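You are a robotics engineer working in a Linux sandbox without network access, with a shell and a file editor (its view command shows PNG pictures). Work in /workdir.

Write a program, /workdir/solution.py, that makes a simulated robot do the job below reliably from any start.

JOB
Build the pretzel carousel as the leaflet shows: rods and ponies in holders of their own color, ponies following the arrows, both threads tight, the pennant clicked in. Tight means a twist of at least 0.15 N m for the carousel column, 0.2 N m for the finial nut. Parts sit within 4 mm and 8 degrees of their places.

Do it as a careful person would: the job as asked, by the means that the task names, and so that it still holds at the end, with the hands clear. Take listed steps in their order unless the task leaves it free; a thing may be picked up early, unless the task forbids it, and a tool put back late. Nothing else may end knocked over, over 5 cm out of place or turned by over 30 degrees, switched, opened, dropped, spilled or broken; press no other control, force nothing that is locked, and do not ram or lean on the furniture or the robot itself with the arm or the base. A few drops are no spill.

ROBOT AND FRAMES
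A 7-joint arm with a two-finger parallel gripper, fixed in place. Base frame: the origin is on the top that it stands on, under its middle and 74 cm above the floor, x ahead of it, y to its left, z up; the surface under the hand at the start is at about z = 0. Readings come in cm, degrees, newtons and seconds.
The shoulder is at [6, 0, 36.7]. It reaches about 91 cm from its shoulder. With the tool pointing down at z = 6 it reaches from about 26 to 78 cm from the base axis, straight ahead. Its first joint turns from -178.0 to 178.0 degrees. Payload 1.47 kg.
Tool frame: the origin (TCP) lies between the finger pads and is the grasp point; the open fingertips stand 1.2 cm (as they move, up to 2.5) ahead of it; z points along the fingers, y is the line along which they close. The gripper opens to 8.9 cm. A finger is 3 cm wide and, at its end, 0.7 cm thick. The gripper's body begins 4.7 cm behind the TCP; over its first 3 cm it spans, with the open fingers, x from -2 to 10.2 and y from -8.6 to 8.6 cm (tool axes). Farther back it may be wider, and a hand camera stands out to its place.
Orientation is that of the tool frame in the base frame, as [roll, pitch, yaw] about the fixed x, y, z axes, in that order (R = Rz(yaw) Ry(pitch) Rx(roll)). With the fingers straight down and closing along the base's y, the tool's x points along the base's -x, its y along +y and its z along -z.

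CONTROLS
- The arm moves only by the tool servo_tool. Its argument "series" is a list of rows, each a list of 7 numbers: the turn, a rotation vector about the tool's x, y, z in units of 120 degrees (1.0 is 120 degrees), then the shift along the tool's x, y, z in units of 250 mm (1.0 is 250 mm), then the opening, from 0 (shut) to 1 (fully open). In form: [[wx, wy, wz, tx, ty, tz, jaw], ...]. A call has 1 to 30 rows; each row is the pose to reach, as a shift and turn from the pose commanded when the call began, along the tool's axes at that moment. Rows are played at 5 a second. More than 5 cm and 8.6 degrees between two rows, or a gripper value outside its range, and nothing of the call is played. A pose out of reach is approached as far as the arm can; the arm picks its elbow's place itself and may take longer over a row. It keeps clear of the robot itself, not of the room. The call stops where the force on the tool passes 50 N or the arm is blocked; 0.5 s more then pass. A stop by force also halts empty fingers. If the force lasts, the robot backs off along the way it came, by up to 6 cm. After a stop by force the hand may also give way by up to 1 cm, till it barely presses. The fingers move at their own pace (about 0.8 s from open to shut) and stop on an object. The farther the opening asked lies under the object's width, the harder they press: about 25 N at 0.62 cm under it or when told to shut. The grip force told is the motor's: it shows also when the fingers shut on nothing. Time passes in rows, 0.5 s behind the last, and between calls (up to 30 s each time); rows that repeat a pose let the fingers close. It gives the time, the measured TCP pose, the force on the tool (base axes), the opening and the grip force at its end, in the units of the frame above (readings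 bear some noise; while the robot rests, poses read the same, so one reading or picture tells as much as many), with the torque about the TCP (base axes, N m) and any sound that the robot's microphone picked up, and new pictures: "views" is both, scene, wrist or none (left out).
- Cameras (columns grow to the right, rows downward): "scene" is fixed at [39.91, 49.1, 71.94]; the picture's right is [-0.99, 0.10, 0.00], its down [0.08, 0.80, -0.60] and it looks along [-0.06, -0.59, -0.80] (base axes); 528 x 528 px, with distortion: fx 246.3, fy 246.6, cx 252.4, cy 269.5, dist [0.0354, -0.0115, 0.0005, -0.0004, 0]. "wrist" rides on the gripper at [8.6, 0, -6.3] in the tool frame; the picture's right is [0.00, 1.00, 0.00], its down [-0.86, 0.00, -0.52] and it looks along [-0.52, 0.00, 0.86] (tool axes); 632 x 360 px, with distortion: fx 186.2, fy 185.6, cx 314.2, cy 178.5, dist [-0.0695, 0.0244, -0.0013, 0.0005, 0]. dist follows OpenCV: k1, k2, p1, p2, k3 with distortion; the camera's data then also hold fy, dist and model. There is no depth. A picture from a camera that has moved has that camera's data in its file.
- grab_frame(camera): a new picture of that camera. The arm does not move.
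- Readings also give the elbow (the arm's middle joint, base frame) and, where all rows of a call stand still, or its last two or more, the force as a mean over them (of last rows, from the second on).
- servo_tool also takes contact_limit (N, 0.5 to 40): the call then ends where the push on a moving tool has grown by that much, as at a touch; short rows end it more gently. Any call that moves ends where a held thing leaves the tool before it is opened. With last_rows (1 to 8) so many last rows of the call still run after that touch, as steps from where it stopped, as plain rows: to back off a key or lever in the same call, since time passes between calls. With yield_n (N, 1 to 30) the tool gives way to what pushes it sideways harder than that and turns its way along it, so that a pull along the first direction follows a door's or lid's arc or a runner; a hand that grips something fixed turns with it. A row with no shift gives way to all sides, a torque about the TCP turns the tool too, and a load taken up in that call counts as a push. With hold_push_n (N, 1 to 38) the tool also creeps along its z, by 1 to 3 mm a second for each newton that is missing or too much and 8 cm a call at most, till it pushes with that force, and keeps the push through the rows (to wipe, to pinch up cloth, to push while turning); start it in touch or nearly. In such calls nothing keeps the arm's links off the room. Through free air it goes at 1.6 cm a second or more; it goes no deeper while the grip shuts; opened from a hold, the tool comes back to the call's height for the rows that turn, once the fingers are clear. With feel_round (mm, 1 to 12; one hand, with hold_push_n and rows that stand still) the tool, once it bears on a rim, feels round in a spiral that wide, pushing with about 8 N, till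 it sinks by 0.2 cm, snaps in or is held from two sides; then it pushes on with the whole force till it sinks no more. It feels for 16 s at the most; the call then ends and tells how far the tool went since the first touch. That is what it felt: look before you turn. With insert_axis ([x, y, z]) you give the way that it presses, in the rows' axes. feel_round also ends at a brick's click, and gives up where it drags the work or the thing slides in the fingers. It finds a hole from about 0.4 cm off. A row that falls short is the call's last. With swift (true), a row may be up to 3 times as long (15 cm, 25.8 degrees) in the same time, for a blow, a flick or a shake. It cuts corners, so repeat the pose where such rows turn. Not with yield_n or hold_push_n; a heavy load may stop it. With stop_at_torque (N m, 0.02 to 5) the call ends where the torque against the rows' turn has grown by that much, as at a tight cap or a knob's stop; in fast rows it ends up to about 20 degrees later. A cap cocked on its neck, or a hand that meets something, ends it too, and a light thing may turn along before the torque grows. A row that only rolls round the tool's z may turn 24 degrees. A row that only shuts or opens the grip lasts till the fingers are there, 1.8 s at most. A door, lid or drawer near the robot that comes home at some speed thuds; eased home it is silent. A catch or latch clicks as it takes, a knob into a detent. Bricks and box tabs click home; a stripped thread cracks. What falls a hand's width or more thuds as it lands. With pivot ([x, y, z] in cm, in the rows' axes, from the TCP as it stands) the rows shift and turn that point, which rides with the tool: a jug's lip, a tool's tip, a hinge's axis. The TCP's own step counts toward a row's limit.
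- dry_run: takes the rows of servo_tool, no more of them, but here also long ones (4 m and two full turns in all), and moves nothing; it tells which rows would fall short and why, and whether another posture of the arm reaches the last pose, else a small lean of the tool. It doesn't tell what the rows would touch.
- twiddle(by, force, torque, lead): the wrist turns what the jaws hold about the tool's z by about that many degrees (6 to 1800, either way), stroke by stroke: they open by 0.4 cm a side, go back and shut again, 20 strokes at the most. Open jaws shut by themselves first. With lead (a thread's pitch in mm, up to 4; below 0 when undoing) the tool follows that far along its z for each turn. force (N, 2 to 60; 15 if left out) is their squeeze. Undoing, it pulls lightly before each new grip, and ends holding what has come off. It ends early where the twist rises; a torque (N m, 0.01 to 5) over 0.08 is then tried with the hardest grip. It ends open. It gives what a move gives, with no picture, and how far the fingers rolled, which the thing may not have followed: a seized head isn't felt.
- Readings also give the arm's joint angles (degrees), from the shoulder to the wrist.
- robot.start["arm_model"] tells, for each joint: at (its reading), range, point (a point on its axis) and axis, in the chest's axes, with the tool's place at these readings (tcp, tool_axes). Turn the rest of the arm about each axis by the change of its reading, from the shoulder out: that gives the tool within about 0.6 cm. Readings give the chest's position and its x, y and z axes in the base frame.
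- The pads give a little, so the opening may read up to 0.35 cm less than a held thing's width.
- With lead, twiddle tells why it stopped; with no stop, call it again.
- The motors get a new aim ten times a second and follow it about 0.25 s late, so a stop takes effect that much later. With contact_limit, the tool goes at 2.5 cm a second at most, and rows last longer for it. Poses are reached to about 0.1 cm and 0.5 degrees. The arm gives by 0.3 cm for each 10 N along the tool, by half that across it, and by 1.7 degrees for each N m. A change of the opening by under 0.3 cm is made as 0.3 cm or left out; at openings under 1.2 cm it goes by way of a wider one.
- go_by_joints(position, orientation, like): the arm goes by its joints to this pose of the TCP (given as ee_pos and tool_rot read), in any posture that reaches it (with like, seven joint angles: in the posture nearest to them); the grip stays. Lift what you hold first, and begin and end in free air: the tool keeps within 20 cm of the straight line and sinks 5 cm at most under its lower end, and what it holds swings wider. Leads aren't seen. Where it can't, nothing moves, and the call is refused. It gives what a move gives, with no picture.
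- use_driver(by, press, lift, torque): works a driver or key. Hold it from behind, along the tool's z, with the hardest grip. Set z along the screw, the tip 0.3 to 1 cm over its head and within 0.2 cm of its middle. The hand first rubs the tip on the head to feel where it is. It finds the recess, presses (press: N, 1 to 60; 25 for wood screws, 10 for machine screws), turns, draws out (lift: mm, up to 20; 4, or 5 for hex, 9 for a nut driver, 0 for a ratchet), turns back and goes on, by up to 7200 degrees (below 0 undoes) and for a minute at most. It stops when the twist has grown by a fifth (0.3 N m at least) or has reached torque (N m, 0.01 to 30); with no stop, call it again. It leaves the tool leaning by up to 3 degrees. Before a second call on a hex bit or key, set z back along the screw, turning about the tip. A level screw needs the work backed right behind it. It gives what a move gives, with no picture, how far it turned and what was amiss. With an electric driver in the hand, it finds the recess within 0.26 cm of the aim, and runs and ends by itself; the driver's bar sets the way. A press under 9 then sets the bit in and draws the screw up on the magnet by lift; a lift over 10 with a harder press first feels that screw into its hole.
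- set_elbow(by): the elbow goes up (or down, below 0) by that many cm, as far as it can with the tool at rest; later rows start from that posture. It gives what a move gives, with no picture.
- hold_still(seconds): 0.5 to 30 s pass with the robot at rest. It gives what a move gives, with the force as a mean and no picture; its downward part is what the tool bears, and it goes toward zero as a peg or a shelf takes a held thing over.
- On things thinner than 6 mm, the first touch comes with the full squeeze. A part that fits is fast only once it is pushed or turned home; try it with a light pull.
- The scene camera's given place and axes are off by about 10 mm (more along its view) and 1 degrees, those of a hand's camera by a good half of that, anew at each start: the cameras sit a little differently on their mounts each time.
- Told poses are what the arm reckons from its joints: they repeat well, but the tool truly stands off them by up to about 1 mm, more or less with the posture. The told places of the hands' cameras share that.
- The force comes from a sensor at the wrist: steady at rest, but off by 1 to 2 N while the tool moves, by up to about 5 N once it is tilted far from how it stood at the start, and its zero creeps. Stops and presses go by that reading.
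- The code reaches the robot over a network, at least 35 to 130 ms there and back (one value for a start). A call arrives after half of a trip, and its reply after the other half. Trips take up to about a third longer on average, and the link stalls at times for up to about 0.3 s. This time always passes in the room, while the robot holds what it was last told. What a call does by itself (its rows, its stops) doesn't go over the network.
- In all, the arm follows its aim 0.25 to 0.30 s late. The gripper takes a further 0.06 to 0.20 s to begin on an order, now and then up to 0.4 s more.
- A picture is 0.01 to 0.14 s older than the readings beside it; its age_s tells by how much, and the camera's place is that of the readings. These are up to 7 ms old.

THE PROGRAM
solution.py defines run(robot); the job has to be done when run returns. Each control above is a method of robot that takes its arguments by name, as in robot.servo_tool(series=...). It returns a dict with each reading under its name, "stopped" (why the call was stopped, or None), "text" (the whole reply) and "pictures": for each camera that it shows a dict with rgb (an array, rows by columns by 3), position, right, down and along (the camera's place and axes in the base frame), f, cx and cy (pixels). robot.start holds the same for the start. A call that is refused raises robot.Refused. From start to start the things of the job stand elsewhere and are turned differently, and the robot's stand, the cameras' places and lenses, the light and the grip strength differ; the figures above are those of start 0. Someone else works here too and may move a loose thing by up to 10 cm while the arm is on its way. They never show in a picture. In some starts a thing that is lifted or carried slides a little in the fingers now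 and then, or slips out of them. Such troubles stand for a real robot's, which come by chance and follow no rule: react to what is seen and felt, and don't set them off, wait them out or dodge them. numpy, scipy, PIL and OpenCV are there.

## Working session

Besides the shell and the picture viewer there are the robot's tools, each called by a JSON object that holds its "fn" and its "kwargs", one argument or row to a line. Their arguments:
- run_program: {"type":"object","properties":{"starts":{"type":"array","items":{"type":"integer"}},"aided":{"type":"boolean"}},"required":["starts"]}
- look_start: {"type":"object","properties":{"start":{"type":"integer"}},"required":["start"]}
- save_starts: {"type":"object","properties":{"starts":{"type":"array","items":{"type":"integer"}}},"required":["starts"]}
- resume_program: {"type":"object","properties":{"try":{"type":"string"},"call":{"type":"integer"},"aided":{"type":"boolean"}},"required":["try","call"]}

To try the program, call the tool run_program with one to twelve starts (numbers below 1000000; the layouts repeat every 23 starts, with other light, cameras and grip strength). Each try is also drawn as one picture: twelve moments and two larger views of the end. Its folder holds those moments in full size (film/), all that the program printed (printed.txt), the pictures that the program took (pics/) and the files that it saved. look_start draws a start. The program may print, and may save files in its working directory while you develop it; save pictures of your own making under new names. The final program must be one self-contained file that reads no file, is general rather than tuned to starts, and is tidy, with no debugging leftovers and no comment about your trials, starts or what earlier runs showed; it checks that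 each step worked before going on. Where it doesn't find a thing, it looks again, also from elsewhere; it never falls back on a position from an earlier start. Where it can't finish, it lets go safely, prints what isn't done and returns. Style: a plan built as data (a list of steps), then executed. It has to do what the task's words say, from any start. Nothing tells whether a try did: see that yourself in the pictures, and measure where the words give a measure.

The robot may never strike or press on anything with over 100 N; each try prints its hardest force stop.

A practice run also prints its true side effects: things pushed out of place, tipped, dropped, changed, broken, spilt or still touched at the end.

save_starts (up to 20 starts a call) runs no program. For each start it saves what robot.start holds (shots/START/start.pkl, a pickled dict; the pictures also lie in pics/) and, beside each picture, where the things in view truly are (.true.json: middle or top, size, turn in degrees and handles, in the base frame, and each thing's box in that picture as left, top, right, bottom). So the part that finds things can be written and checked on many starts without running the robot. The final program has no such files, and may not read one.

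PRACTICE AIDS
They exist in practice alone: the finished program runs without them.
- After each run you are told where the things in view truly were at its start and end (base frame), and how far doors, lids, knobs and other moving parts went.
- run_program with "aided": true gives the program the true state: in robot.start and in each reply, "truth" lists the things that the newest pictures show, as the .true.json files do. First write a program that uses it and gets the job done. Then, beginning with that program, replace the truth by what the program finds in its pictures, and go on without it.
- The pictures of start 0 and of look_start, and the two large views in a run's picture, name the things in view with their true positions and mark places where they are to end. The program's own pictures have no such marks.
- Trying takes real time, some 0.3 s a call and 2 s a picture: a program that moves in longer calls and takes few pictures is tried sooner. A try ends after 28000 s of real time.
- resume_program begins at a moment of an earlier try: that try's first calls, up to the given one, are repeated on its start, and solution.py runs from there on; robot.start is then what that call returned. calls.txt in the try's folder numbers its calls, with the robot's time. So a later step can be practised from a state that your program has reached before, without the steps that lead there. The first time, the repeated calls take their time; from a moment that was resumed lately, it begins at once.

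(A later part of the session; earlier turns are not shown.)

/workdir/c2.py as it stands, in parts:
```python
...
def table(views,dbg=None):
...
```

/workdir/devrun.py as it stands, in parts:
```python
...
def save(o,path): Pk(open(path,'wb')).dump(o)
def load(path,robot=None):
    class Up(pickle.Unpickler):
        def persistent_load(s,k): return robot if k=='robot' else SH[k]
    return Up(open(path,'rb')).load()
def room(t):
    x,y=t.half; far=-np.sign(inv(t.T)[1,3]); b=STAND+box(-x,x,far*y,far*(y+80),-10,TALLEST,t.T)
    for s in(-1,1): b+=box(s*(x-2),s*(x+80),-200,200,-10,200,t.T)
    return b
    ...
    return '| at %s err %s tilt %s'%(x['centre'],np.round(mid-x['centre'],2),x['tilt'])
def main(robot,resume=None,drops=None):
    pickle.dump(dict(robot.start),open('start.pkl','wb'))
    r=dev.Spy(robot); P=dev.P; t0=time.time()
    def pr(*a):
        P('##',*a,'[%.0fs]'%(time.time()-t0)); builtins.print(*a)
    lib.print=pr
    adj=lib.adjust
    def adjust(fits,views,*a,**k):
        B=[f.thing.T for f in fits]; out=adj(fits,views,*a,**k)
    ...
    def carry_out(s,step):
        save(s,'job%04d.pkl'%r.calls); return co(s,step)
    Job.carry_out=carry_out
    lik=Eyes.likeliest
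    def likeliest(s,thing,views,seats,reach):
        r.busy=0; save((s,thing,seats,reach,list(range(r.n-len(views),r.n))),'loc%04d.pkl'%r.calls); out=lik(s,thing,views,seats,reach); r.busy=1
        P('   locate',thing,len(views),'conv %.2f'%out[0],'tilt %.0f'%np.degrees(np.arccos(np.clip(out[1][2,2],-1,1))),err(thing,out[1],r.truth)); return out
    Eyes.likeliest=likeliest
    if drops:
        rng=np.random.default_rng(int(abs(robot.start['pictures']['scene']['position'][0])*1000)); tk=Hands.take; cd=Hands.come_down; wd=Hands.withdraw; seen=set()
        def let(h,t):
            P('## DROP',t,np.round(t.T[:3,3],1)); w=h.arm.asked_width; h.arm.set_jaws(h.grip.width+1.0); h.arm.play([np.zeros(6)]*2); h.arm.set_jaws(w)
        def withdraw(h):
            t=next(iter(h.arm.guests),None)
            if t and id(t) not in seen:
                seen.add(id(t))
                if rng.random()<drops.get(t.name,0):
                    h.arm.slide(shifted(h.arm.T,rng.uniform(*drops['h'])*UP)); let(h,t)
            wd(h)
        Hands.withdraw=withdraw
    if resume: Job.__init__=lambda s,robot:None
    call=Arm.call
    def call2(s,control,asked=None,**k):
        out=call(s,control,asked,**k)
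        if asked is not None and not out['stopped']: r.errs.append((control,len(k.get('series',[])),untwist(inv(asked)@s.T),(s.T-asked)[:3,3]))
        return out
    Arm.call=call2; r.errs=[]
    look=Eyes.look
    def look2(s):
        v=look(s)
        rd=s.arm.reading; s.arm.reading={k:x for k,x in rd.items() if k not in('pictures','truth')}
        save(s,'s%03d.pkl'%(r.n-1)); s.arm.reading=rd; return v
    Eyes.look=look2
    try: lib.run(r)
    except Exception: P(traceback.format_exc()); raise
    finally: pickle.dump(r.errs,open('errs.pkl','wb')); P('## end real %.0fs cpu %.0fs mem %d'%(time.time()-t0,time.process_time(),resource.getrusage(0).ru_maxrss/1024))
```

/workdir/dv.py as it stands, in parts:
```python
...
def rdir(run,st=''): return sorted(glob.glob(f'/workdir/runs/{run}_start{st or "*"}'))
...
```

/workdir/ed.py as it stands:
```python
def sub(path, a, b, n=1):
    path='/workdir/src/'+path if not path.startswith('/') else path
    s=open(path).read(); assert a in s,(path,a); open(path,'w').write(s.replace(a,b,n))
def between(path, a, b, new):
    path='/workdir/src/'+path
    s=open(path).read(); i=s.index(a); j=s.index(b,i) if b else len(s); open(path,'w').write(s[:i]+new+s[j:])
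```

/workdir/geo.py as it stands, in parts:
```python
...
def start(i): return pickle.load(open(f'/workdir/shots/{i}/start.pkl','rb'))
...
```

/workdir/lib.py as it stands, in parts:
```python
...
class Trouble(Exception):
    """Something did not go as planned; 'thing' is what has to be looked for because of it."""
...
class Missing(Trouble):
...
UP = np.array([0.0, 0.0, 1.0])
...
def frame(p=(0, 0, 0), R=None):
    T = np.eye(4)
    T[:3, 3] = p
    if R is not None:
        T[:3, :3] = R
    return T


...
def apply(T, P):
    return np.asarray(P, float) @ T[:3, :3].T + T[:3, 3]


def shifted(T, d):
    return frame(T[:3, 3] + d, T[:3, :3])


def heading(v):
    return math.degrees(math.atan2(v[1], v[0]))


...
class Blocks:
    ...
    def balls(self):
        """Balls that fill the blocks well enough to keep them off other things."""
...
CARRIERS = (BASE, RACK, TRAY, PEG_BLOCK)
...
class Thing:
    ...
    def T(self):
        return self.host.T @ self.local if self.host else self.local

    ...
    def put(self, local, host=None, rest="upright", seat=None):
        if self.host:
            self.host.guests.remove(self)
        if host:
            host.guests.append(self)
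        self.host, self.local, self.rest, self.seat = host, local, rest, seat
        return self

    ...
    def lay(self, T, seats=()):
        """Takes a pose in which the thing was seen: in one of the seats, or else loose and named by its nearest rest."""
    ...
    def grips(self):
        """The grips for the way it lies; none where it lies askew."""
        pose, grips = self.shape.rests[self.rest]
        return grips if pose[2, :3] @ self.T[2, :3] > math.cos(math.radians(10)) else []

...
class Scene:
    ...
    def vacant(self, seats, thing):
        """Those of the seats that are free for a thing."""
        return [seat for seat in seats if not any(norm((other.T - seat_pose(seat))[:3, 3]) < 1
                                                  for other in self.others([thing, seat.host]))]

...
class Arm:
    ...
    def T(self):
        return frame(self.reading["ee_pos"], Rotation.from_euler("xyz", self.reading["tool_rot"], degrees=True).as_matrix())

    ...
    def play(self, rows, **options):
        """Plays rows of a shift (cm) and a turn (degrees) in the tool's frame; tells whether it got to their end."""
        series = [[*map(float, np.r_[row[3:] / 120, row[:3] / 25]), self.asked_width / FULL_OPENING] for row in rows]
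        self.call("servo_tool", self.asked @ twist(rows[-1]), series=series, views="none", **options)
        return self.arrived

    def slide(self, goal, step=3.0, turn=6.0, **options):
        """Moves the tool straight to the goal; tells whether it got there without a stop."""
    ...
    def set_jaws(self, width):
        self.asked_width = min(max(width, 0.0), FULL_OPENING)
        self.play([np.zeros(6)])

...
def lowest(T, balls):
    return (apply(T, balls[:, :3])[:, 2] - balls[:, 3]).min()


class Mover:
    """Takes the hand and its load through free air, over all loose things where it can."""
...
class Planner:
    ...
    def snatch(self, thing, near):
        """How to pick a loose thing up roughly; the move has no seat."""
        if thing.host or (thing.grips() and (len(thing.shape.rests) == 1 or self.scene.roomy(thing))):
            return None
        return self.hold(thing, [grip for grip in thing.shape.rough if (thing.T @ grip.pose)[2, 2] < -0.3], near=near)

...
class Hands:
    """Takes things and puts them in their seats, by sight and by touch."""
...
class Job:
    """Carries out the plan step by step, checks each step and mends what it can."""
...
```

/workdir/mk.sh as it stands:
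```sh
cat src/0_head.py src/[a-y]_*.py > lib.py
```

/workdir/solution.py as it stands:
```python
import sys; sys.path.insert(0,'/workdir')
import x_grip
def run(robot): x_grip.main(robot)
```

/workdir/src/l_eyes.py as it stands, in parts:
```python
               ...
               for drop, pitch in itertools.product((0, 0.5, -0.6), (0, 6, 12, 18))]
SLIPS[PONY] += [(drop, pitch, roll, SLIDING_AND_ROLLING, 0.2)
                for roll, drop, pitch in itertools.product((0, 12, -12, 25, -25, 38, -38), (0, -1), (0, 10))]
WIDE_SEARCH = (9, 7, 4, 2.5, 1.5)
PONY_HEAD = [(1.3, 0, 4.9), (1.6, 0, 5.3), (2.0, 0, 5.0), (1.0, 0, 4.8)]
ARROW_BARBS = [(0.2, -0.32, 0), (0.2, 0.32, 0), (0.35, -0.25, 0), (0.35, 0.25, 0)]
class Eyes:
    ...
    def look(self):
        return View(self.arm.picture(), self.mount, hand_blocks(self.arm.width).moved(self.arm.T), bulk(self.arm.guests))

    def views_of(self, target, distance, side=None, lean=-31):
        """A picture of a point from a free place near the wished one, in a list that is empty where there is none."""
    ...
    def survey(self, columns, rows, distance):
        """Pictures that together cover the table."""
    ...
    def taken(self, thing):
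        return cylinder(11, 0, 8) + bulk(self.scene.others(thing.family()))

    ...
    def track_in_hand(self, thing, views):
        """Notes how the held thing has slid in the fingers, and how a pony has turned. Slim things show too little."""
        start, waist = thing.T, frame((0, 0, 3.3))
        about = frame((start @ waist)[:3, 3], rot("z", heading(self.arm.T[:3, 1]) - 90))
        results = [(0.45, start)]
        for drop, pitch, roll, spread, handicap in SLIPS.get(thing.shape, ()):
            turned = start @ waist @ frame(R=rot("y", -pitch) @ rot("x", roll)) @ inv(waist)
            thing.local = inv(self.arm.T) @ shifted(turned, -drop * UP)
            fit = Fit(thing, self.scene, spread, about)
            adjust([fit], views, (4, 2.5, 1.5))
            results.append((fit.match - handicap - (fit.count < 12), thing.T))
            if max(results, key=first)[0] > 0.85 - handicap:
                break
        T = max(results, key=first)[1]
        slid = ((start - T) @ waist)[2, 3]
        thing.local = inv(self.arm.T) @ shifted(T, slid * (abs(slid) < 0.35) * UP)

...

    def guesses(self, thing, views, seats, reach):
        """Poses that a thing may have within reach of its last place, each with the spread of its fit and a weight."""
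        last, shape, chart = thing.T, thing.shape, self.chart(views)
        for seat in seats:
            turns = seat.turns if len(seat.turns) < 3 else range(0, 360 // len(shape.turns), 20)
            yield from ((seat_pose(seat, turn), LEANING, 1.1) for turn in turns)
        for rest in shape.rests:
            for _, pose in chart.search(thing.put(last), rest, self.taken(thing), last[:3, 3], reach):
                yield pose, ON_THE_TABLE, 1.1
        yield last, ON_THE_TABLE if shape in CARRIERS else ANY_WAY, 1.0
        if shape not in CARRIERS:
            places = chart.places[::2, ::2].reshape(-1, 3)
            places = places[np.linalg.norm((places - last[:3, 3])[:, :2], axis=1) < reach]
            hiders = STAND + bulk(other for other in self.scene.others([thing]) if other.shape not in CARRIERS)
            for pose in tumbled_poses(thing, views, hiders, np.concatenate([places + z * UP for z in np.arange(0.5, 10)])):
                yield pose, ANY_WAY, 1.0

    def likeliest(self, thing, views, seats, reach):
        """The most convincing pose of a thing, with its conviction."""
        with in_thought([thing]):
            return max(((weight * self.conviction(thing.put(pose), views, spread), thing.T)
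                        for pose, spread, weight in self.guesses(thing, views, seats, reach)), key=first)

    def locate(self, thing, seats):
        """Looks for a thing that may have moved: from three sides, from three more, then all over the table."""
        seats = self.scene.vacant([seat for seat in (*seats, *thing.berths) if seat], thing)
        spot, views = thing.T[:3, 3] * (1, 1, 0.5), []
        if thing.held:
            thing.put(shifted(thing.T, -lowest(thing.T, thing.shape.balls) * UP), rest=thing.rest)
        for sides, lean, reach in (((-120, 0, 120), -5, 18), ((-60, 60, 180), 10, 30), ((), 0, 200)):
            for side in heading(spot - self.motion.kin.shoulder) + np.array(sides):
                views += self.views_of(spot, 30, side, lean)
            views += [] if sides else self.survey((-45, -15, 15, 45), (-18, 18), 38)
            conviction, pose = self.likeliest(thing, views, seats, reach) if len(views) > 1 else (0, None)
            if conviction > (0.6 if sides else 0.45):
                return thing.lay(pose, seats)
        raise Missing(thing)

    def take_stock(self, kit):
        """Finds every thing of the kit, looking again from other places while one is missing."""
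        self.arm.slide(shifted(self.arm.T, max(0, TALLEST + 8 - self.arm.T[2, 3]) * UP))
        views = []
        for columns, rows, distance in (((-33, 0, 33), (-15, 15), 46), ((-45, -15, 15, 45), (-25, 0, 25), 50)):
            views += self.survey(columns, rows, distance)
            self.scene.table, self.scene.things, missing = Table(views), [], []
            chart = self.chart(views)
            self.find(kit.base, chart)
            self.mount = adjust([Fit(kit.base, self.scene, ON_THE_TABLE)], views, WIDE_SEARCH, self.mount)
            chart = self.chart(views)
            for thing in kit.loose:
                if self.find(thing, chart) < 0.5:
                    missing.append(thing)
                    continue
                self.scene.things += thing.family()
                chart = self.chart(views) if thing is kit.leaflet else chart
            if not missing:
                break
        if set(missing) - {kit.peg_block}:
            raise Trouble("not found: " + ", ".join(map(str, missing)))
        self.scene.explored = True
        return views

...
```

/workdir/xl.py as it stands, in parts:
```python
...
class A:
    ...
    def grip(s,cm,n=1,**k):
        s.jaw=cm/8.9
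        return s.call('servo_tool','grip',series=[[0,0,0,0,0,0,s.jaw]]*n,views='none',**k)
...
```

View /workdir/v/a.png

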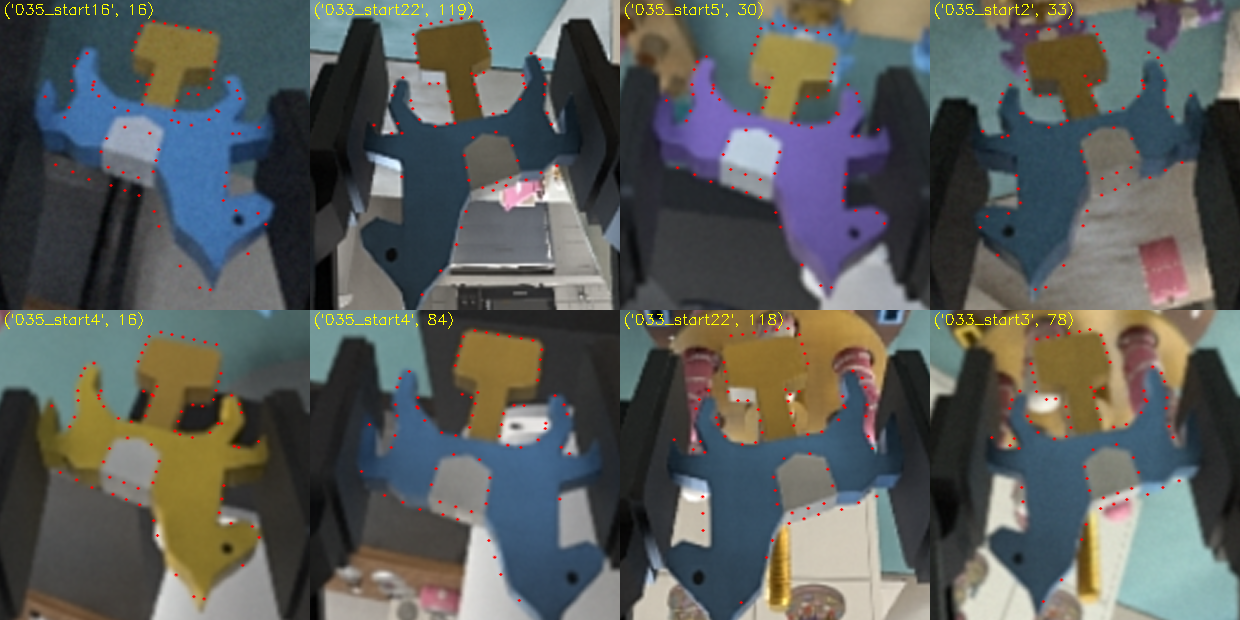

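```bash
cd /workdir && cat > e1.py <<'E'
from ed import *
sub('l_eyes.py','results = [(0.45, start)]','results = [(0.35, start)]')
sub('l_eyes.py','SLIDING_AND_ROLLING, 0.2)','SLIDING_AND_ROLLING, 0.18)')
sub('l_eyes.py','38, -38), (0, -1), (0, 10))','38, -38), (0, 0.6, -0.9), (0, 10))')
between('l_eyes.py','    def locate(','    def take_stock(','''    def locate(self, thing, seats):
        """Looks for a thing that may have moved, going on from the likeliest place so far till it is convincing."""
        seats = self.scene.vacant([seat for seat in (*seats, *thing.berths) if seat], thing)
        if thing.held:
            thing.put(shifted(thing.T, -lowest(thing.T, thing.shape.balls) * UP), rest=thing.rest)
        spot, views, best = apply(thing.T, thing.shape.balls[:, :3]).mean(axis=0), [], (0, None)
        for sides, distance, lean, kept, reach, enough in SEARCH_ROUNDS:
            views = views[:kept]
            for side in heading(spot - self.motion.kin.shoulder) + np.array(sides):
                views += self.views_of(spot, distance + 6 * (thing.shape in CARRIERS), side, lean)
            views += [] if sides else self.survey((-45, -15, 15, 45), (-18, 18), distance)
            found = self.likeliest(thing, views, seats, spot, reach) if len(views) > 1 else (0, None)
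            best = max(best, found, key=first)
            if best[0] > enough:
                return thing.lay(best[1], seats)
            if best[0] > 0.3 or (found[0] and not sides):
                spot = apply((best if sides else found)[1], thing.shape.balls[:, :3]).mean(axis=0)
        raise Missing(thing)

''')
sub('l_eyes.py','''PONY_HEAD =''','''
# Rounds of a search: the sides to look from (none: all over the table), the distance and the lean of the camera,
# how many of the earlier views are kept, how far the search reaches and how convincing its result has to be.
SEARCH_ROUNDS = [((-120, 0, 120), 28, -5, 0, 20, 0.7), ((-60, 60, 180), 21, -15, 3, 30, 0.55),
                 ((), 38, 0, 0, 200, 0.7), ((-135, -45, 45, 135), 22, -15, 0, 15, 0.45)]
PONY_HEAD =''')
sub('l_eyes.py','''    def guesses(self, thing, views, seats, reach):
        """Poses that a thing may have within reach of its last place,''','''    def guesses(self, thing, views, seats, spot, reach):
        """Poses that a thing may have within reach of a spot,''')
sub('l_eyes.py','self.taken(thing), last[:3, 3], reach)','self.taken(thing), spot, reach)')
sub('l_eyes.py','(places - last[:3, 3])[:, :2]','(places - spot)[:, :2]')
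sub('l_eyes.py','def likeliest(self, thing, views, seats, reach)','def likeliest(self, thing, views, seats, spot, reach)')
sub('l_eyes.py','self.guesses(thing, views, seats, reach)','self.guesses(thing, views, seats, spot, reach)')
D='/workdir/devrun.py'
sub(D,'def likeliest(s,thing,views,seats,reach)','def likeliest(s,thing,views,seats,spot,reach)')
sub(D,"save((s,thing,seats,reach,list(range(r.n-len(views),r.n))),'loc%04d.pkl'%r.calls); out=lik(s,thing,views,seats,reach)","save((s,thing,seats,spot,reach,[v.n for v in views]),'loc%04d.pkl'%r.calls); out=lik(s,thing,views,seats,spot,reach)")
sub(D,"        v=look(s)\n","        v=look(s); v.n=r.n-1\n")
s=open(D).read(); i=s.index('    if drops:'); j=s.index('    if resume: Job.__init__')
s=s[:i]+'''    if drops:
        rng=np.random.default_rng(int(abs(robot.start['pictures']['scene']['position'][0])*1000)); wd=Hands.withdraw; sw=Mover.swing; cd=Hands.come_down; plan={}
        def let(a,t):
            plan[id(t)]=None; P('## DROP',t,np.round(t.T[:3,3],1)); w=a.asked_width; a.set_jaws(a.width+1.0); a.play([np.zeros(6)]*2); a.set_jaws(w)
        def mode(a):
            t=next(iter(a.guests),None)
            if t and id(t) not in plan: plan[id(t)]=rng.choice(['lift','way','down'],p=drops.get('p',(.3,.5,.2))) if rng.random()<drops.get(t.name,0) else None
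            return t,plan.get(id(t))
        def withdraw(h):
            t,m=mode(h.arm)
            if m=='lift' and h.way_back: h.arm.slide(frame(h.arm.T[:3,3]+rng.uniform(.1,1)*(h.way_back[-1]-h.arm.T[:3,3]),h.arm.T[:3,:3]),1.2); let(h.arm,t)
            wd(h)
        def swing(m,posture,goal=None,halvings=3):
            t,k=mode(m.arm)
            if k=='way' and halvings==3 and (goal is not None or rng.random()<.5):
                plan[id(t)]=None; sw(m,m.arm.joints+rng.uniform(.1,1)*(posture-m.arm.joints)); let(m.arm,t); raise Trouble('the held thing left the tool')
            sw(m,posture,goal,halvings)
        def come_down(h,stance,aim):
            g=cd(h,stance,aim); t,m=mode(h.arm)
            if m=='down': h.arm.slide(frame(h.arm.T[:3,3]+rng.uniform(0,.8)*(h.way_back[-1]-h.arm.T[:3,3]),h.arm.T[:3,:3]),1.2); h.way_back.pop(0); let(h.arm,t); raise Trouble('the held thing left the tool')
            return g
        Hands.withdraw=withdraw; Mover.swing=swing; Hands.come_down=come_down
    if skip:
        mp=lib.make_plan; lib.make_plan=lambda *a:[s for s in mp(*a) if s.thing.name not in skip and s.skill not in skip]
'''+s[j:]
s=s.replace('def main(robot,resume=None,drops=None):','def main(robot,resume=None,drops=None,skip=()):')
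open(D,'w').write(s)
E
python3 e1.py && sh mk.sh && python3 t_hand2.py 2>&1 | grep -v 035_ | tail -12; cat > t_x.py <<'E'
from dv import *
import devrun
for st in ('16','22','2','1','3','4'):
    d=rdir('033',st)[0]
    for f in sorted(glob.glob(d+'/job*.pkl')):
        j=devrun.load(f); j.scene.table.room=devrun.room(j.scene.table)
        for t in j.kit.ponies:
            if t.host is None and not getattr(t,'seen',0):
                t0=time.time(); m=j.planner.snatch(t,j.arm.joints)
                print(st,f[-8:-4],t,t.T[:3,3],'tilt %.0f'%np.degrees(np.arccos(t.T[2,2])),len(t.grips()),m and (round(m.cost,1),m.grip.width,'hand tilt %.0f'%np.degrees(np.arccos(-(t.T@m.grip.pose)[2,2]))),'%.1fs'%(time.time()-t0))
E
python3 t_x.py | uniq -f2 | head -40
```

```text
/033_start1 84 [-0.05  0.04 -0.17] tilt 34/20 [-16. -13.  -2.]
/033_start1 97 [ 0.09  0.27 -0.21] tilt 1/42 [ 0. -1. -0.]
/033_start1 98 [-0.03  0.29 -0.2 ] tilt 0/42 [ 0. -0. -0.]
/033_start2 121 [ 0.03 -0.08  0.1 ] tilt 2/5 [ 0. -2.  0.]
033_start22 110 [-0.01  0.    0.01] tilt 20/17 [  0. -13.  -0.]
033_start22 116 [-0.05  0.05 -0.15] tilt 20/17 [ -0. -14.  -0.]
033_start22 117 [-0.09  0.01 -0.07] tilt 20/17 [  0. -14.   1.]
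033_start22 120 [ 0.02  0.07 -1.15] tilt 0/12 [-0. -0.  0.]
255 0.22s
126 [ 0.03 -0.   -0.04  0.18  0.9 ] [0.07 0.07 0.11 0.57 0.77]
129 [-0.    0.    0.01 -0.54 11.21] [0.07 0.09 0.19 5.53 7.27]
16 0348 blue pony [ 17.06 -33.13   0.4 ] tilt 90 44 (np.float64(5.2), 2.0, 'hand tilt 0') 0.3s
16 0369 blue pony [ 17.06 -33.13   0.4 ] tilt 90 44 (np.float64(5.7), 2.0, 'hand tilt 0') 0.3s
16 0394 blue pony [ 17.06 -33.13   0.4 ] tilt 90 44 (np.float64(5.3), 2.0, 'hand tilt 0') 0.3s
16 0420 blue pony [ 19.48 -21.23   1.29] tilt 89 44 (np.float64(5.4), 5.3, 'hand tilt 1') 0.4s
16 0420 blue pony [ 17.06 -33.13   0.4 ] tilt 90 44 (np.float64(5.8), 2.0, 'hand tilt 0') 0.3s
16 0457 blue pony [ 21.27 -23.79   1.27] tilt 88 44 None 0.4s
16 0457 blue pony [ 17.06 -33.13   0.4 ] tilt 90 44 (np.float64(5.8), 2.0, 'hand tilt 0') 0.4s
22 0328 purple pony [ 21.47 -28.94   2.56] tilt 69 0 (np.float64(2.4), 0.8, 'hand tilt 24') 0.2s
22 0332 purple pony [ 21.47 -28.94   2.56] tilt 69 0 (np.float64(2.2), 0.8, 'hand tilt 21') 0.2s
22 0354 purple pony [ 21.47 -28.94   2.56] tilt 69 0 (np.float64(2.3), 0.8, 'hand tilt 24') 0.2s
22 0397 yellow pony [ 21.44 -22.44   3.54] tilt 111 0 None 0.5s
22 0397 purple pony [ 21.47 -28.94   2.56] tilt 69 0 (np.float64(2.4), 0.8, 'hand tilt 36') 0.2s
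22 0427 yellow pony [ 21.44 -22.44   3.54] tilt 111 0 None 0.5s
22 0427 purple pony [ 21.47 -28.94   2.56] tilt 69 0 (np.float64(2.2), 0.8, 'hand tilt 21') 0.2s
22 0479 yellow pony [ 21.44 -22.44   3.54] tilt 111 0 None 0.5s
22 0479 purple pony [ 21.47 -28.94   2.56] tilt 69 0 (np.float64(2.6), 0.8, 'hand tilt 24') 0.2s
22 0520 yellow pony [ 21.44 -22.44   3.54] tilt 111 0 None 0.4s
22 0520 purple pony [ 21.47 -28.94   2.56] tilt 69 0 (np.float64(2.6), 0.8, 'hand tilt 24') 0.2s
22 0544 yellow pony [ 21.44 -22.44   3.54] tilt 111 0 None 0.5s
22 0544 blue pony [ 16.44 -25.61   1.86] tilt 31 0 (np.float64(1.7), 5.3, 'hand tilt 23') 0.3s
22 0544 purple pony [ 21.47 -28.94   2.56] tilt 69 0 (np.float64(2.4), 0.8, 'hand tilt 24') 0.2s
22 0584 yellow pony [ 21.44 -22.44   3.54] tilt 111 0 None 0.4s
22 0584 purple pony [ 21.47 -28.94   2.56] tilt 69 0 (np.float64(2.0), 0.8, 'hand tilt 21') 0.2s
22 0605 yellow pony [ 21.44 -22.44   3.54] tilt 111 0 None 0.4s
22 0605 purple pony [ 21.47 -28.94   2.56] tilt 69 0 (np.float64(2.4), 0.8, 'hand tilt 36') 0.2s
22 0645 yellow pony [ 21.44 -22.44   3.54] tilt 111 0 None 0.4s
22 0645 purple pony [ 21.47 -28.94   2.56] tilt 69 0 (np.float64(2.1), 0.8, 'hand tilt 21') 0.2s
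22 0666 yellow pony [ 21.44 -22.44   3.54] tilt 111 0 None 0.5s
22 0666 purple pony [ 21.47 -28.94   2.56] tilt 69 0 (np.float64(2.4), 0.8, 'hand tilt 21') 0.3s
2 0392 purple pony [58.58 30.62  0.12] tilt 50 0 None 0.4s
2 0410 purple pony [58.72 31.32  1.27] tilt 74 0 (np.float64(3.3), 5.3, 'hand tilt 16') 0.3s
2 0427 purple pony [58.97 31.34  1.3 ] tilt 74 0 (np.float64(1.7), 5.3, 'hand tilt 1') 0.3s
2 0444 purple pony [59.18 31.38  1.39] tilt 76 0 (np.float64(1.3), 5.3, 'hand tilt 1') 0.3s
2 0461 purple pony [59.98 31.45  1.24] tilt 72 0 (np.float64(1.3), 5.3, 'hand tilt 4') 0.3s
2 0493 purple pony [51.82 26.81  3.02] tilt 79 0 (np.float64(1.9), 0.8, 'hand tilt 11') 0.1s
1 0420 purple pony [ 31.79 -28.84   1.37] tilt 18 0 (np.float64(1.4), 5.3, 'hand tilt 18') 0.3s
1 0476 purple pony [36.03 10.59  3.54] tilt 137 0 None 0.5s
3 0381 blue pony [29.25 -0.87  1.64] tilt 50 0 (np.float64(2.8), 0.8, 'hand tilt 35') 0.3s
4 0410 purple pony [ -0.64 -32.1    1.64] tilt 51 0 (np.float64(2.4), 0.8, 'hand tilt 36') 0.3s
4 0693 blue pony [ -0.76 -37.4    0.4 ] tilt 90 44 (np.float64(4.8), 5.3, 'hand tilt 0') 0.3s
```

```bash
cd /workdir && cp lib.py solution.py
```

```text
(no output)
```

{"fn": "run_program", "kwargs": {
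  "starts": [106,110]
}}

```text
start 106: the program ran to its end; ended at 1026 s after 476 calls; force stops 0; side effects: none; picture: runs/037_start106/film.png
truly, at the start (base frame, cm): carousel base middle [33.9, 14.7, 2.1], turned -55.0 degrees; rod guide middle [59.8, 13.3, 1.0], turned 23.0 degrees; pink pretzel rod middle [23.1, 1.3, 7.4], turned 48.0 degrees; white pretzel rod middle [31.6, -6.3, 7.4], turned 48.0 degrees; pink pretzel rod middle [25.9, -1.2, 7.4], turned 48.0 degrees; white pretzel rod middle [34.4, -8.9, 7.4], turned 48.0 degrees; pink pretzel rod middle [28.7, -3.8, 7.4], turned 48.0 degrees; white pretzel rod middle [37.2, -11.4, 7.4], turned 48.0 degrees; blue pony middle [22.2, -16.5, 4.0], turned -141.0 degrees; yellow pony middle [25.9, -21.2, 4.0], turned -141.0 degrees; purple pony middle [29.7, -25.9, 4.0], turned -141.0 degrees; blue pony middle [15.5, -21.9, 4.0], turned -141.0 degrees; yellow pony middle [19.2, -26.6, 4.0], turned -141.0 degrees; purple pony middle [23.0, -31.2, 4.0], turned -141.0 degrees; striped canopy middle [82.4, 23.8, 2.9], turned -158.0 degrees; carousel column middle [51.9, 2.8, 1.1], turned 155.0 degrees
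truly, at the end (base frame, cm): carousel base middle [33.9, 14.6, 2.1], turned -55.0 degrees; rod guide middle [33.8, 14.6, 11.4], turned 65.0 degrees; pink pretzel rod middle [37.5, 12.9, 8.8], turned -9.0 degrees; white pretzel rod middle [37.1, 17.0, 8.8], turned 110.0 degrees; pink pretzel rod middle [30.6, 12.3, 8.8], turned 20.0 degrees; white pretzel rod middle [34.2, 10.6, 8.8], turned 21.0 degrees; pink pretzel rod middle [33.5, 18.6, 8.8], turned 125.0 degrees; white pretzel rod middle [30.2, 16.2, 8.8], turned 156.0 degrees; blue pony middle [38.2, 8.6, 5.6], turned 35.0 degrees; yellow pony middle [41.3, 15.3, 5.6], turned 94.0 degrees; purple pony middle [30.8, 7.9, 5.6], turned -25.0 degrees; blue pony middle [17.2, -35.8, 0.4], turned -117.0 degrees; yellow pony middle [26.5, 14.0, 5.6], turned -85.0 degrees; purple pony middle [37.0, 21.4, 5.6], turned 155.0 degrees; striped canopy middle [82.4, 23.8, 2.9], turned -158.0 degrees; carousel column middle [33.9, 14.6, 11.2], turned -73.0 degrees
done: make room round the base
screw on the column: the column is not where it was
done: screw on the column
done: seat the rod guide
done: seat the white rod
done: seat the white rod
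done: seat the white rod
done: seat the pink rod
done: seat the pink rod
done: seat the pink rod
done: seat the purple pony
done: seat the purple pony
seat the yellow pony: no grip serves for the yellow pony
done: seat the yellow pony
seat the blue pony: the arm was stopped on its way: the held thing left the tool; the commanded pose is now the measured one
seat the blue pony: no grip serves for the blue pony
done: seat the blue pony
seat the yellow pony: things don't stand as planned
done: seat the yellow pony
seat the blue pony: no grip serves for the blue pony
seat the blue pony: no grip serves for the blue pony
seat the blue pony: no grip serves for the blue pony
seat the blue pony: no grip serves for the blue pony
seat the blue pony: no grip serves for the blue pony
seat the blue pony: no grip serves for the blue pony
seat the blue pony: no grip serves for the blue pony
not done: seat the blue pony
not done: look over the base
not done: seat the canopy
not done: screw on the finial nut
not done: click in the pennant

start 110: the program ran to its end; ended at 1308 s after 622 calls; force stops 0; side effects: none; picture: runs/037_start110/film.png
truly, at the start (base frame, cm): carousel base middle [37.8, -2.5, 2.1], turned -135.0 degrees; rod guide middle [53.1, 8.2, 1.0], turned -153.0 degrees; pink pretzel rod middle [22.0, -6.1, 7.4], turned 49.0 degrees; white pretzel rod middle [30.6, -13.5, 7.4], turned 49.0 degrees; pink pretzel rod middle [24.9, -8.6, 7.4], turned 49.0 degrees; white pretzel rod middle [33.5, -16.0, 7.4], turned 49.0 degrees; pink pretzel rod middle [27.8, -11.0, 7.4], turned 49.0 degrees; white pretzel rod middle [36.4, -18.5, 7.4], turned 49.0 degrees; blue pony middle [17.9, -18.9, 4.0], turned -156.0 degrees; yellow pony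 middle [20.3, -24.4, 4.0], turned -156.0 degrees; purple pony middle [22.7, -29.9, 4.0], turned -156.0 degrees; blue pony middle [10.0, -22.3, 4.0], turned -156.0 degrees; yellow pony middle [12.4, -27.8, 4.0], turned -156.0 degrees; purple pony middle [14.8, -33.3, 4.0], turned -156.0 degrees; striped canopy middle [72.3, 21.2, 2.9], turned -14.0 degrees; carousel column middle [22.2, 5.1, 1.1], turned -152.0 degrees
truly, at the end (base frame, cm): carousel base middle [37.5, -2.4, 2.1], turned -137.0 degrees; white pretzel rod middle [38.7, 1.3, 8.8], turned 73.0 degrees; blue pony middle [43.0, 2.6, 5.6], turned 133.0 degrees; yellow pony middle [35.9, 4.8, 5.6], turned -167.0 degrees; purple pony middle [30.4, -0.3, 5.6], turned -107.0 degrees; striped canopy middle [37.6, -2.4, 15.9], turned -30.0 degrees; finial nut middle [37.5, -2.4, 20.2], turned 74.0 degrees; pennant middle [38.4, -1.1, 22.7], turned 57.0 degrees; rod holder middle [27.7, -10.9, 1.5], turned -131.0 degrees; leaflet middle [54.6, -22.1, 13.3], turned -133.0 degrees; peg block middle [43.5, 15.2, 1.2], turned -135.0 degrees; pony board middle [16.2, -26.3, 1.1], turned -156.0 degrees
done: make room round the base
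done: screw on the column
done: seat the rod guide
done: seat the white rod
done: seat the white rod
done: seat the white rod
done: seat the pink rod
done: seat the pink rod
done: seat the pink rod
done: seat the purple pony
done: seat the purple pony
done: seat the yellow pony
done: seat the yellow pony
done: seat the blue pony
done: seat the blue pony
done: look over the base
done: seat the canopy
done: screw on the finial nut
done: click in the pennant
```

```bash
cd /workdir && cat > sol_drop.py <<'E'
import sys; sys.path.insert(0,'/workdir')
import devrun
def run(robot): devrun.main(robot,drops={'pony':.8},skip=('column','rod guide','rod','canopy','finial nut','pennant','look_over'))
E
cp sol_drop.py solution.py
```

```text
(no output)
```

{"fn": "run_program", "kwargs": {
  "starts": [14,7,8,9],
  "aided": true
}}

```text
start 14: the program ran to its end; ended at 1164 s after 595 calls; force stops 0; side effects: none; picture: runs/038_start14/film.png
truly, at the start (base frame, cm): carousel base middle [33.9, 14.7, 2.1], turned -55.0 degrees; rod guide middle [59.8, 13.3, 1.0], turned 23.0 degrees; pink pretzel rod middle [23.1, 1.3, 7.4], turned 48.0 degrees; white pretzel rod middle [31.6, -6.3, 7.4], turned 48.0 degrees; pink pretzel rod middle [25.9, -1.2, 7.4], turned 48.0 degrees; white pretzel rod middle [34.4, -8.9, 7.4], turned 48.0 degrees; pink pretzel rod middle [28.7, -3.8, 7.4], turned 48.0 degrees; white pretzel rod middle [37.2, -11.4, 7.4], turned 48.0 degrees; blue pony middle [22.2, -16.5, 4.0], turned -141.0 degrees; yellow pony middle [25.9, -21.2, 4.0], turned -141.0 degrees; purple pony middle [29.7, -25.9, 4.0], turned -141.0 degrees; blue pony middle [15.5, -21.9, 4.0], turned -141.0 degrees; yellow pony middle [19.2, -26.6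, 4.0], turned -141.0 degrees; purple pony middle [23.0, -31.2, 4.0], turned -141.0 degrees; striped canopy middle [82.4, 23.8, 2.9], turned -158.0 degrees; carousel column middle [51.9, 2.8, 1.1], turned 155.0 degrees
truly, at the end (base frame, cm): carousel base middle [33.9, 14.7, 2.1], turned -55.0 degrees; rod guide middle [59.8, 13.3, 1.0], turned 23.0 degrees; pink pretzel rod middle [23.1, 1.3, 7.4], turned 48.0 degrees; white pretzel rod middle [31.6, -6.3, 7.4], turned 48.0 degrees; pink pretzel rod middle [25.9, -1.2, 7.4], turned 48.0 degrees; white pretzel rod middle [34.4, -8.9, 7.4], turned 48.0 degrees; pink pretzel rod middle [28.7, -3.8, 7.4], turned 48.0 degrees; white pretzel rod middle [37.2, -11.4, 7.4], turned 48.0 degrees; blue pony middle [38.1, 8.6, 5.6], turned 35.0 degrees; yellow pony middle [34.2, 31.3, 0.4], turned -39.0 degrees; purple pony middle [30.8, 7.9, 5.6], turned -25.0 degrees; blue pony middle [29.7, 20.7, 5.6], turned -145.0 degrees; yellow pony middle [26.8, 14.1, 5.6], turned -85.0 degrees; purple pony middle [56.8, -35.5, 0.7], turned -149.0 degrees; striped canopy middle [82.4, 23.8, 2.9], turned -158.0 degrees; carousel column middle [51.8, 2.6, 1.1], turned -127.0 degrees
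prepared
done: make room round the base
seat the purple pony: the held thing left the tool
seat the purple pony: the purple pony is not where it was
seat the purple pony: the purple pony is not where it was
seat the purple pony: the purple pony is not where it was
seat the purple pony: the arm was stopped on its way: the held thing left the tool; the commanded pose is now the measured one
seat the purple pony: no grip serves for the purple pony
done: seat the purple pony
seat the yellow pony: the held thing left the tool
done: seat the yellow pony
seat the yellow pony: the held thing left the tool
seat the yellow pony: the yellow pony is not where it was
seat the yellow pony: the yellow pony is not where it was
seat the yellow pony: the yellow pony is not where it was
seat the yellow pony: the yellow pony is not where it was
seat the yellow pony: the yellow pony is not where it was
seat the yellow pony: the yellow pony is not where it was
seat the yellow pony: the yellow pony is not where it was
seat the yellow pony: the yellow pony is not where it was
seat the blue pony: the blue pony is not where it was
seat the blue pony: the held thing left the tool
seat the blue pony: the blue pony is not where it was
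seat the blue pony: the blue pony is not where it was
seat the blue pony: the blue pony is not where it was
done: seat the blue pony
done: seat the blue pony
seat the purple pony: no grip serves for the purple pony
seat the purple pony: no grip serves for the purple pony
seat the purple pony: no grip serves for the purple pony
not done: seat the purple pony
not done: seat the yellow pony

start 7: the program ran to its end; ended at 1800 s after 995 calls; force stops 0; side effects: none; picture: runs/038_start7/film.png
truly, at the start (base frame, cm): carousel base middle [16.8, -34.4, 2.1], turned 7.0 degrees; rod guide middle [42.3, -56.3, 1.0], turned -80.0 degrees; pink pretzel rod middle [28.9, -18.4, 7.4], turned -92.0 degrees; white pretzel rod middle [17.5, -18.0, 7.4], turned -92.0 degrees; pink pretzel rod middle [25.1, -18.2, 7.4], turned -92.0 degrees; white pretzel rod middle [13.7, -17.9, 7.4], turned -92.0 degrees; pink pretzel rod middle [21.3, -18.1, 7.4], turned -92.0 degrees; white pretzel rod middle [9.9, -17.8, 7.4], turned -92.0 degrees; blue pony middle [30.9, -5.8, 4.0], turned 63.0 degrees; yellow pony middle [25.6, -3.1, 4.0], turned 63.0 degrees; purple pony middle [20.2, -0.4, 4.0], turned 63.0 degrees; blue pony middle [34.8, 1.9, 4.0], turned 63.0 degrees; yellow pony middle [29.4, 4.6, 4.0], turned 63.0 degrees; purple pony middle [24.1, 7.3, 4.0], turned 63.0 degrees; striped canopy middle [2.6, -74.1, 2.9], turned 168.0 degrees; carousel column middle [41.6, -33.3, 1.1], turned -7.0 degrees
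truly, at the end (base frame, cm): carousel base middle [16.7, -34.4, 2.1], turned 7.0 degrees; rod guide middle [42.3, -56.3, 1.0], turned -80.0 degrees; pink pretzel rod middle [28.9, -18.4, 7.4], turned -92.0 degrees; white pretzel rod middle [17.5, -18.0, 7.4], turned -92.0 degrees; pink pretzel rod middle [25.1, -18.2, 7.4], turned -92.0 degrees; white pretzel rod middle [13.7, -17.9, 7.4], turned -92.0 degrees; pink pretzel rod middle [21.3, -18.1, 7.4], turned -92.0 degrees; white pretzel rod middle [9.9, -17.8, 7.4], turned -92.0 degrees; blue pony middle [23.9, -24.7, 0.4], turned 29.0 degrees; yellow pony middle [19.7, -27.6, 5.6], turned 157.0 degrees; purple pony middle [28.3, -5.8, 2.0], turned 123.0 degrees; blue pony middle [9.4, -35.3, 5.6], turned -83.0 degrees; yellow pony middle [43.8, -18.7, 0.4], turned 35.0 degrees; purple pony middle [12.3, -28.5, 5.6], turned -143.0 degrees; striped canopy middle [2.6, -74.1, 2.9], turned 168.0 degrees; carousel column middle [41.6, -33.3, 1.1], turned -7.0 degrees
prepared
done: make room round the base
seat the blue pony: the blue pony is not where it was
seat the blue pony: the blue pony doesn't go in
done: make room round the base
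seat the blue pony: things don't stand as planned
done: seat the blue pony
seat the blue pony: the held thing left the tool
seat the blue pony: no grip serves for the blue pony
seat the yellow pony: the yellow pony is not where it was
seat the yellow pony: no grip serves for the yellow pony
done: seat the yellow pony
seat the purple pony: the held thing left the tool
seat the purple pony: the purple pony is not where it was
seat the purple pony: the purple pony is not where it was
seat the purple pony: things don't stand as planned
seat the purple pony: things don't stand as planned
seat the purple pony: the purple pony is not where it was
seat the purple pony: the purple pony is not where it was
seat the purple pony: the purple pony is not where it was
done: seat the purple pony
seat the purple pony: the held thing left the tool
seat the purple pony: the purple pony is not where it was
seat the purple pony: the purple pony is not where it was
seat the purple pony: the purple pony is not where it was
seat the purple pony: the purple pony is not where it was
seat the purple pony: the purple pony is not where it was
seat the purple pony: the purple pony is not where it was
seat the purple pony: the purple pony is not where it was
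seat the purple pony: the arm was stopped on its way: the held thing left the tool; the commanded pose is now the measured one
seat the blue pony: no grip serves for the blue pony
seat the yellow pony: the yellow pony is not where it was
seat the yellow pony: things don't stand as planned
seat the yellow pony: things don't stand as planned
seat the yellow pony: the yellow pony is not where it was
seat the yellow pony: the yellow pony is not where it was
seat the yellow pony: things don't stand as planned
seat the yellow pony: things don't stand as planned
seat the blue pony: no grip serves for the blue pony
seat the blue pony: no grip serves for the blue pony
seat the blue pony: no grip serves for the blue pony
seat the blue pony: no grip serves for the blue pony
seat the blue pony: no grip serves for the blue pony
seat the blue pony: no grip serves for the blue pony
not done: seat the blue pony
not done: seat the yellow pony
not done: seat the purple pony

start 8: the program ran to its end; ended at 1022 s after 568 calls; force stops 0; side effects: none; picture: runs/038_start8/film.png
truly, at the start (base frame, cm): carousel base middle [40.6, 23.7, 2.1], turned 2.0 degrees; rod guide middle [20.6, 27.4, 1.0], turned -7.0 degrees; pink pretzel rod middle [58.8, 12.0, 7.4], turned -178.0 degrees; white pretzel rod middle [58.3, 23.4, 7.4], turned -178.0 degrees; pink pretzel rod middle [58.6, 15.8, 7.4], turned -178.0 degrees; white pretzel rod middle [58.2, 27.2, 7.4], turned -178.0 degrees; pink pretzel rod middle [58.5, 19.6, 7.4], turned -178.0 degrees; white pretzel rod middle [58.1, 31.0, 7.4], turned -178.0 degrees; blue pony middle [69.5, 20.4, 4.0], turned 12.0 degrees; yellow pony middle [68.3, 26.3, 4.0], turned 12.0 degrees; purple pony middle [67.1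, 32.1, 4.0], turned 12.0 degrees; blue pony middle [77.9, 22.1, 4.0], turned 12.0 degrees; yellow pony middle [76.7, 28.0, 4.0], turned 12.0 degrees; purple pony middle [75.5, 33.9, 4.0], turned 12.0 degrees; striped canopy middle [-3.0, 30.9, 2.9], turned 59.0 degrees; carousel column middle [35.8, 4.2, 1.1], turned -31.0 degrees
truly, at the end (base frame, cm): carousel base middle [40.6, 23.7, 2.1], turned 2.0 degrees; rod guide middle [20.6, 27.4, 1.0], turned -7.0 degrees; pink pretzel rod middle [58.8, 12.0, 7.4], turned -178.0 degrees; white pretzel rod middle [58.3, 23.4, 7.4], turned -178.0 degrees; pink pretzel rod middle [58.6, 15.8, 7.4], turned -178.0 degrees; white pretzel rod middle [58.2, 27.2, 7.4], turned -178.0 degrees; pink pretzel rod middle [58.5, 19.6, 7.4], turned -178.0 degrees; white pretzel rod middle [58.1, 31.0, 7.4], turned -178.0 degrees; blue pony middle [48.0, 23.8, 5.6], turned 92.0 degrees; yellow pony middle [44.1, 30.2, 5.6], turned 152.0 degrees; purple pony middle [36.7, 30.0, 5.6], turned -149.0 degrees; blue pony middle [33.1, 23.5, 5.6], turned -88.0 degrees; yellow pony middle [37.0, 17.2, 5.6], turned -28.0 degrees; purple pony middle [44.5, 17.4, 5.6], turned 31.0 degrees; striped canopy middle [-3.0, 30.9, 2.9], turned 59.0 degrees; carousel column middle [35.8, 4.2, 1.1], turned -31.0 degrees
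prepared
done: make room round the base
seat the blue pony: the held thing left the tool
seat the blue pony: the blue pony is not where it was
done: seat the blue pony
seat the yellow pony: the held thing left the tool
seat the yellow pony: the yellow pony is not where it was
done: seat the yellow pony
seat the purple pony: the purple pony is not where it was
done: seat the purple pony
seat the blue pony: things don't stand as planned
seat the blue pony: the blue pony doesn't go in
done: make room round the base
seat the blue pony: the blue pony is not where it was
seat the blue pony: the blue pony is not where it was
done: seat the blue pony
seat the yellow pony: the yellow pony is not where it was
done: seat the yellow pony
seat the purple pony: the held thing left the tool
done: seat the purple pony

start 9: the program ran to its end; ended at 1453 s after 642 calls; force stops 0; side effects: none; picture: runs/038_start9/film.png
truly, at the start (base frame, cm): carousel base middle [34.1, -28.9, 2.1], turned -172.0 degrees; rod guide middle [53.3, -36.8, 1.0], turned 161.0 degrees; pink pretzel rod middle [17.8, -19.0, 7.4], turned 5.0 degrees; white pretzel rod middle [18.7, -30.4, 7.4], turned 5.0 degrees; pink pretzel rod middle [18.1, -22.8, 7.4], turned 5.0 degrees; white pretzel rod middle [19.0, -34.2, 7.4], turned 5.0 degrees; pink pretzel rod middle [18.4, -26.6, 7.4], turned 5.0 degrees; white pretzel rod middle [19.3, -38.0, 7.4], turned 5.0 degrees; blue pony middle [9.6, -37.4, 4.0], turned -179.0 degrees; yellow pony middle [9.7, -43.4, 4.0], turned -179.0 degrees; purple pony middle [9.8, -49.4, 4.0], turned -179.0 degrees; blue pony middle [1.0, -37.6, 4.0], turned -179.0 degrees; yellow pony middle [1.1, -43.6, 4.0], turned -179.0 degrees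; purple pony middle [1.2, -49.6, 4.0], turned -179.0 degrees; striped canopy middle [74.8, -31.8, 2.9], turned 129.0 degrees; carousel column middle [33.4, -16.8, 1.1], turned -23.0 degrees
truly, at the end (base frame, cm): carousel base middle [34.1, -28.9, 2.1], turned -172.0 degrees; rod guide middle [53.3, -36.8, 1.0], turned 161.0 degrees; pink pretzel rod middle [17.8, -19.0, 7.4], turned 5.0 degrees; white pretzel rod middle [18.6, -30.4, 7.4], turned 5.0 degrees; pink pretzel rod middle [18.1, -22.8, 7.4], turned 5.0 degrees; white pretzel rod middle [19.0, -34.2, 7.4], turned 5.0 degrees; pink pretzel rod middle [18.4, -26.6, 7.4], turned 5.0 degrees; white pretzel rod middle [19.3, -38.0, 7.4], turned 5.0 degrees; blue pony middle [52.2, 1.5, 0.4], turned 2.0 degrees; yellow pony middle [23.3, -28.6, 1.8], turned -145.0 degrees; purple pony middle [29.6, -23.1, 5.6], turned -142.0 degrees; blue pony middle [42.8, 12.9, 0.4], turned 54.0 degrees; yellow pony middle [36.0, -24.8, 4.6], turned 176.0 degrees; purple pony middle [21.7, -40.9, 1.2], turned 11.0 degrees; striped canopy middle [74.8, -31.8, 2.9], turned 129.0 degrees; carousel column middle [33.4, -16.8, 1.1], turned -23.0 degrees
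 grip serves for the yellow pony
seat the purple pony: the held thing left the tool
done: seat the purple pony
seat the purple pony: the held thing left the tool
seat the purple pony: no grip serves for the purple pony
seat the blue pony: the blue pony is not where it was
seat the blue pony: the blue pony is not where it was
seat the blue pony: the blue pony is not where it was
seat the blue pony: the blue pony is not where it was
seat the blue pony: the blue pony is not where it was
seat the blue pony: the blue pony is not where it was
seat the blue pony: the blue pony is not where it was
seat the blue pony: the blue pony is not where it was
seat the blue pony: nothing bears the blue pony
seat the blue pony: nothing bears the blue pony
seat the blue pony: nothing bears the blue pony
seat the blue pony: nothing bears the blue pony
seat the blue pony: the blue pony is not where it was
seat the blue pony: no grip serves for the blue pony
seat the yellow pony: the held thing left the tool
seat the yellow pony: no grip serves for the yellow pony
seat the yellow pony: no grip serves for the yellow pony
seat the purple pony: no grip serves for the purple pony
seat the blue pony: the blue pony is not where it was
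seat the blue pony: things don't stand as planned
seat the blue pony: things don't stand as planned
seat the blue pony: the blue pony is not where it was
seat the yellow pony: no grip serves for the yellow pony
seat the yellow pony: no grip serves for the yellow pony
seat the purple pony: no grip serves for the purple pony
seat the yellow pony: no grip serves for the yellow pony
seat the yellow pony: no grip serves for the yellow pony
seat the purple pony: no grip serves for the purple pony
seat the yellow pony: no grip serves for the yellow pony
seat the yellow pony: no grip serves for the yellow pony
seat the purple pony: no grip serves for the purple pony
seat the yellow pony: no grip serves for the yellow pony
seat the yellow pony: no grip serves for the yellow pony
seat the purple pony: no grip serves for the purple pony
seat the yellow pony: no grip serves for the yellow pony
seat the yellow pony: no grip serves for the yellow pony
seat the purple pony: no grip serves for the purple pony
seat the yellow pony: no grip serves for the yellow pony
seat the purple pony: no grip serves for the purple pony
not done: seat the yellow pony
not done: seat the yellow pony
not done: seat the purple pony
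not done: seat the blue pony
not done: seat the blue pony
```

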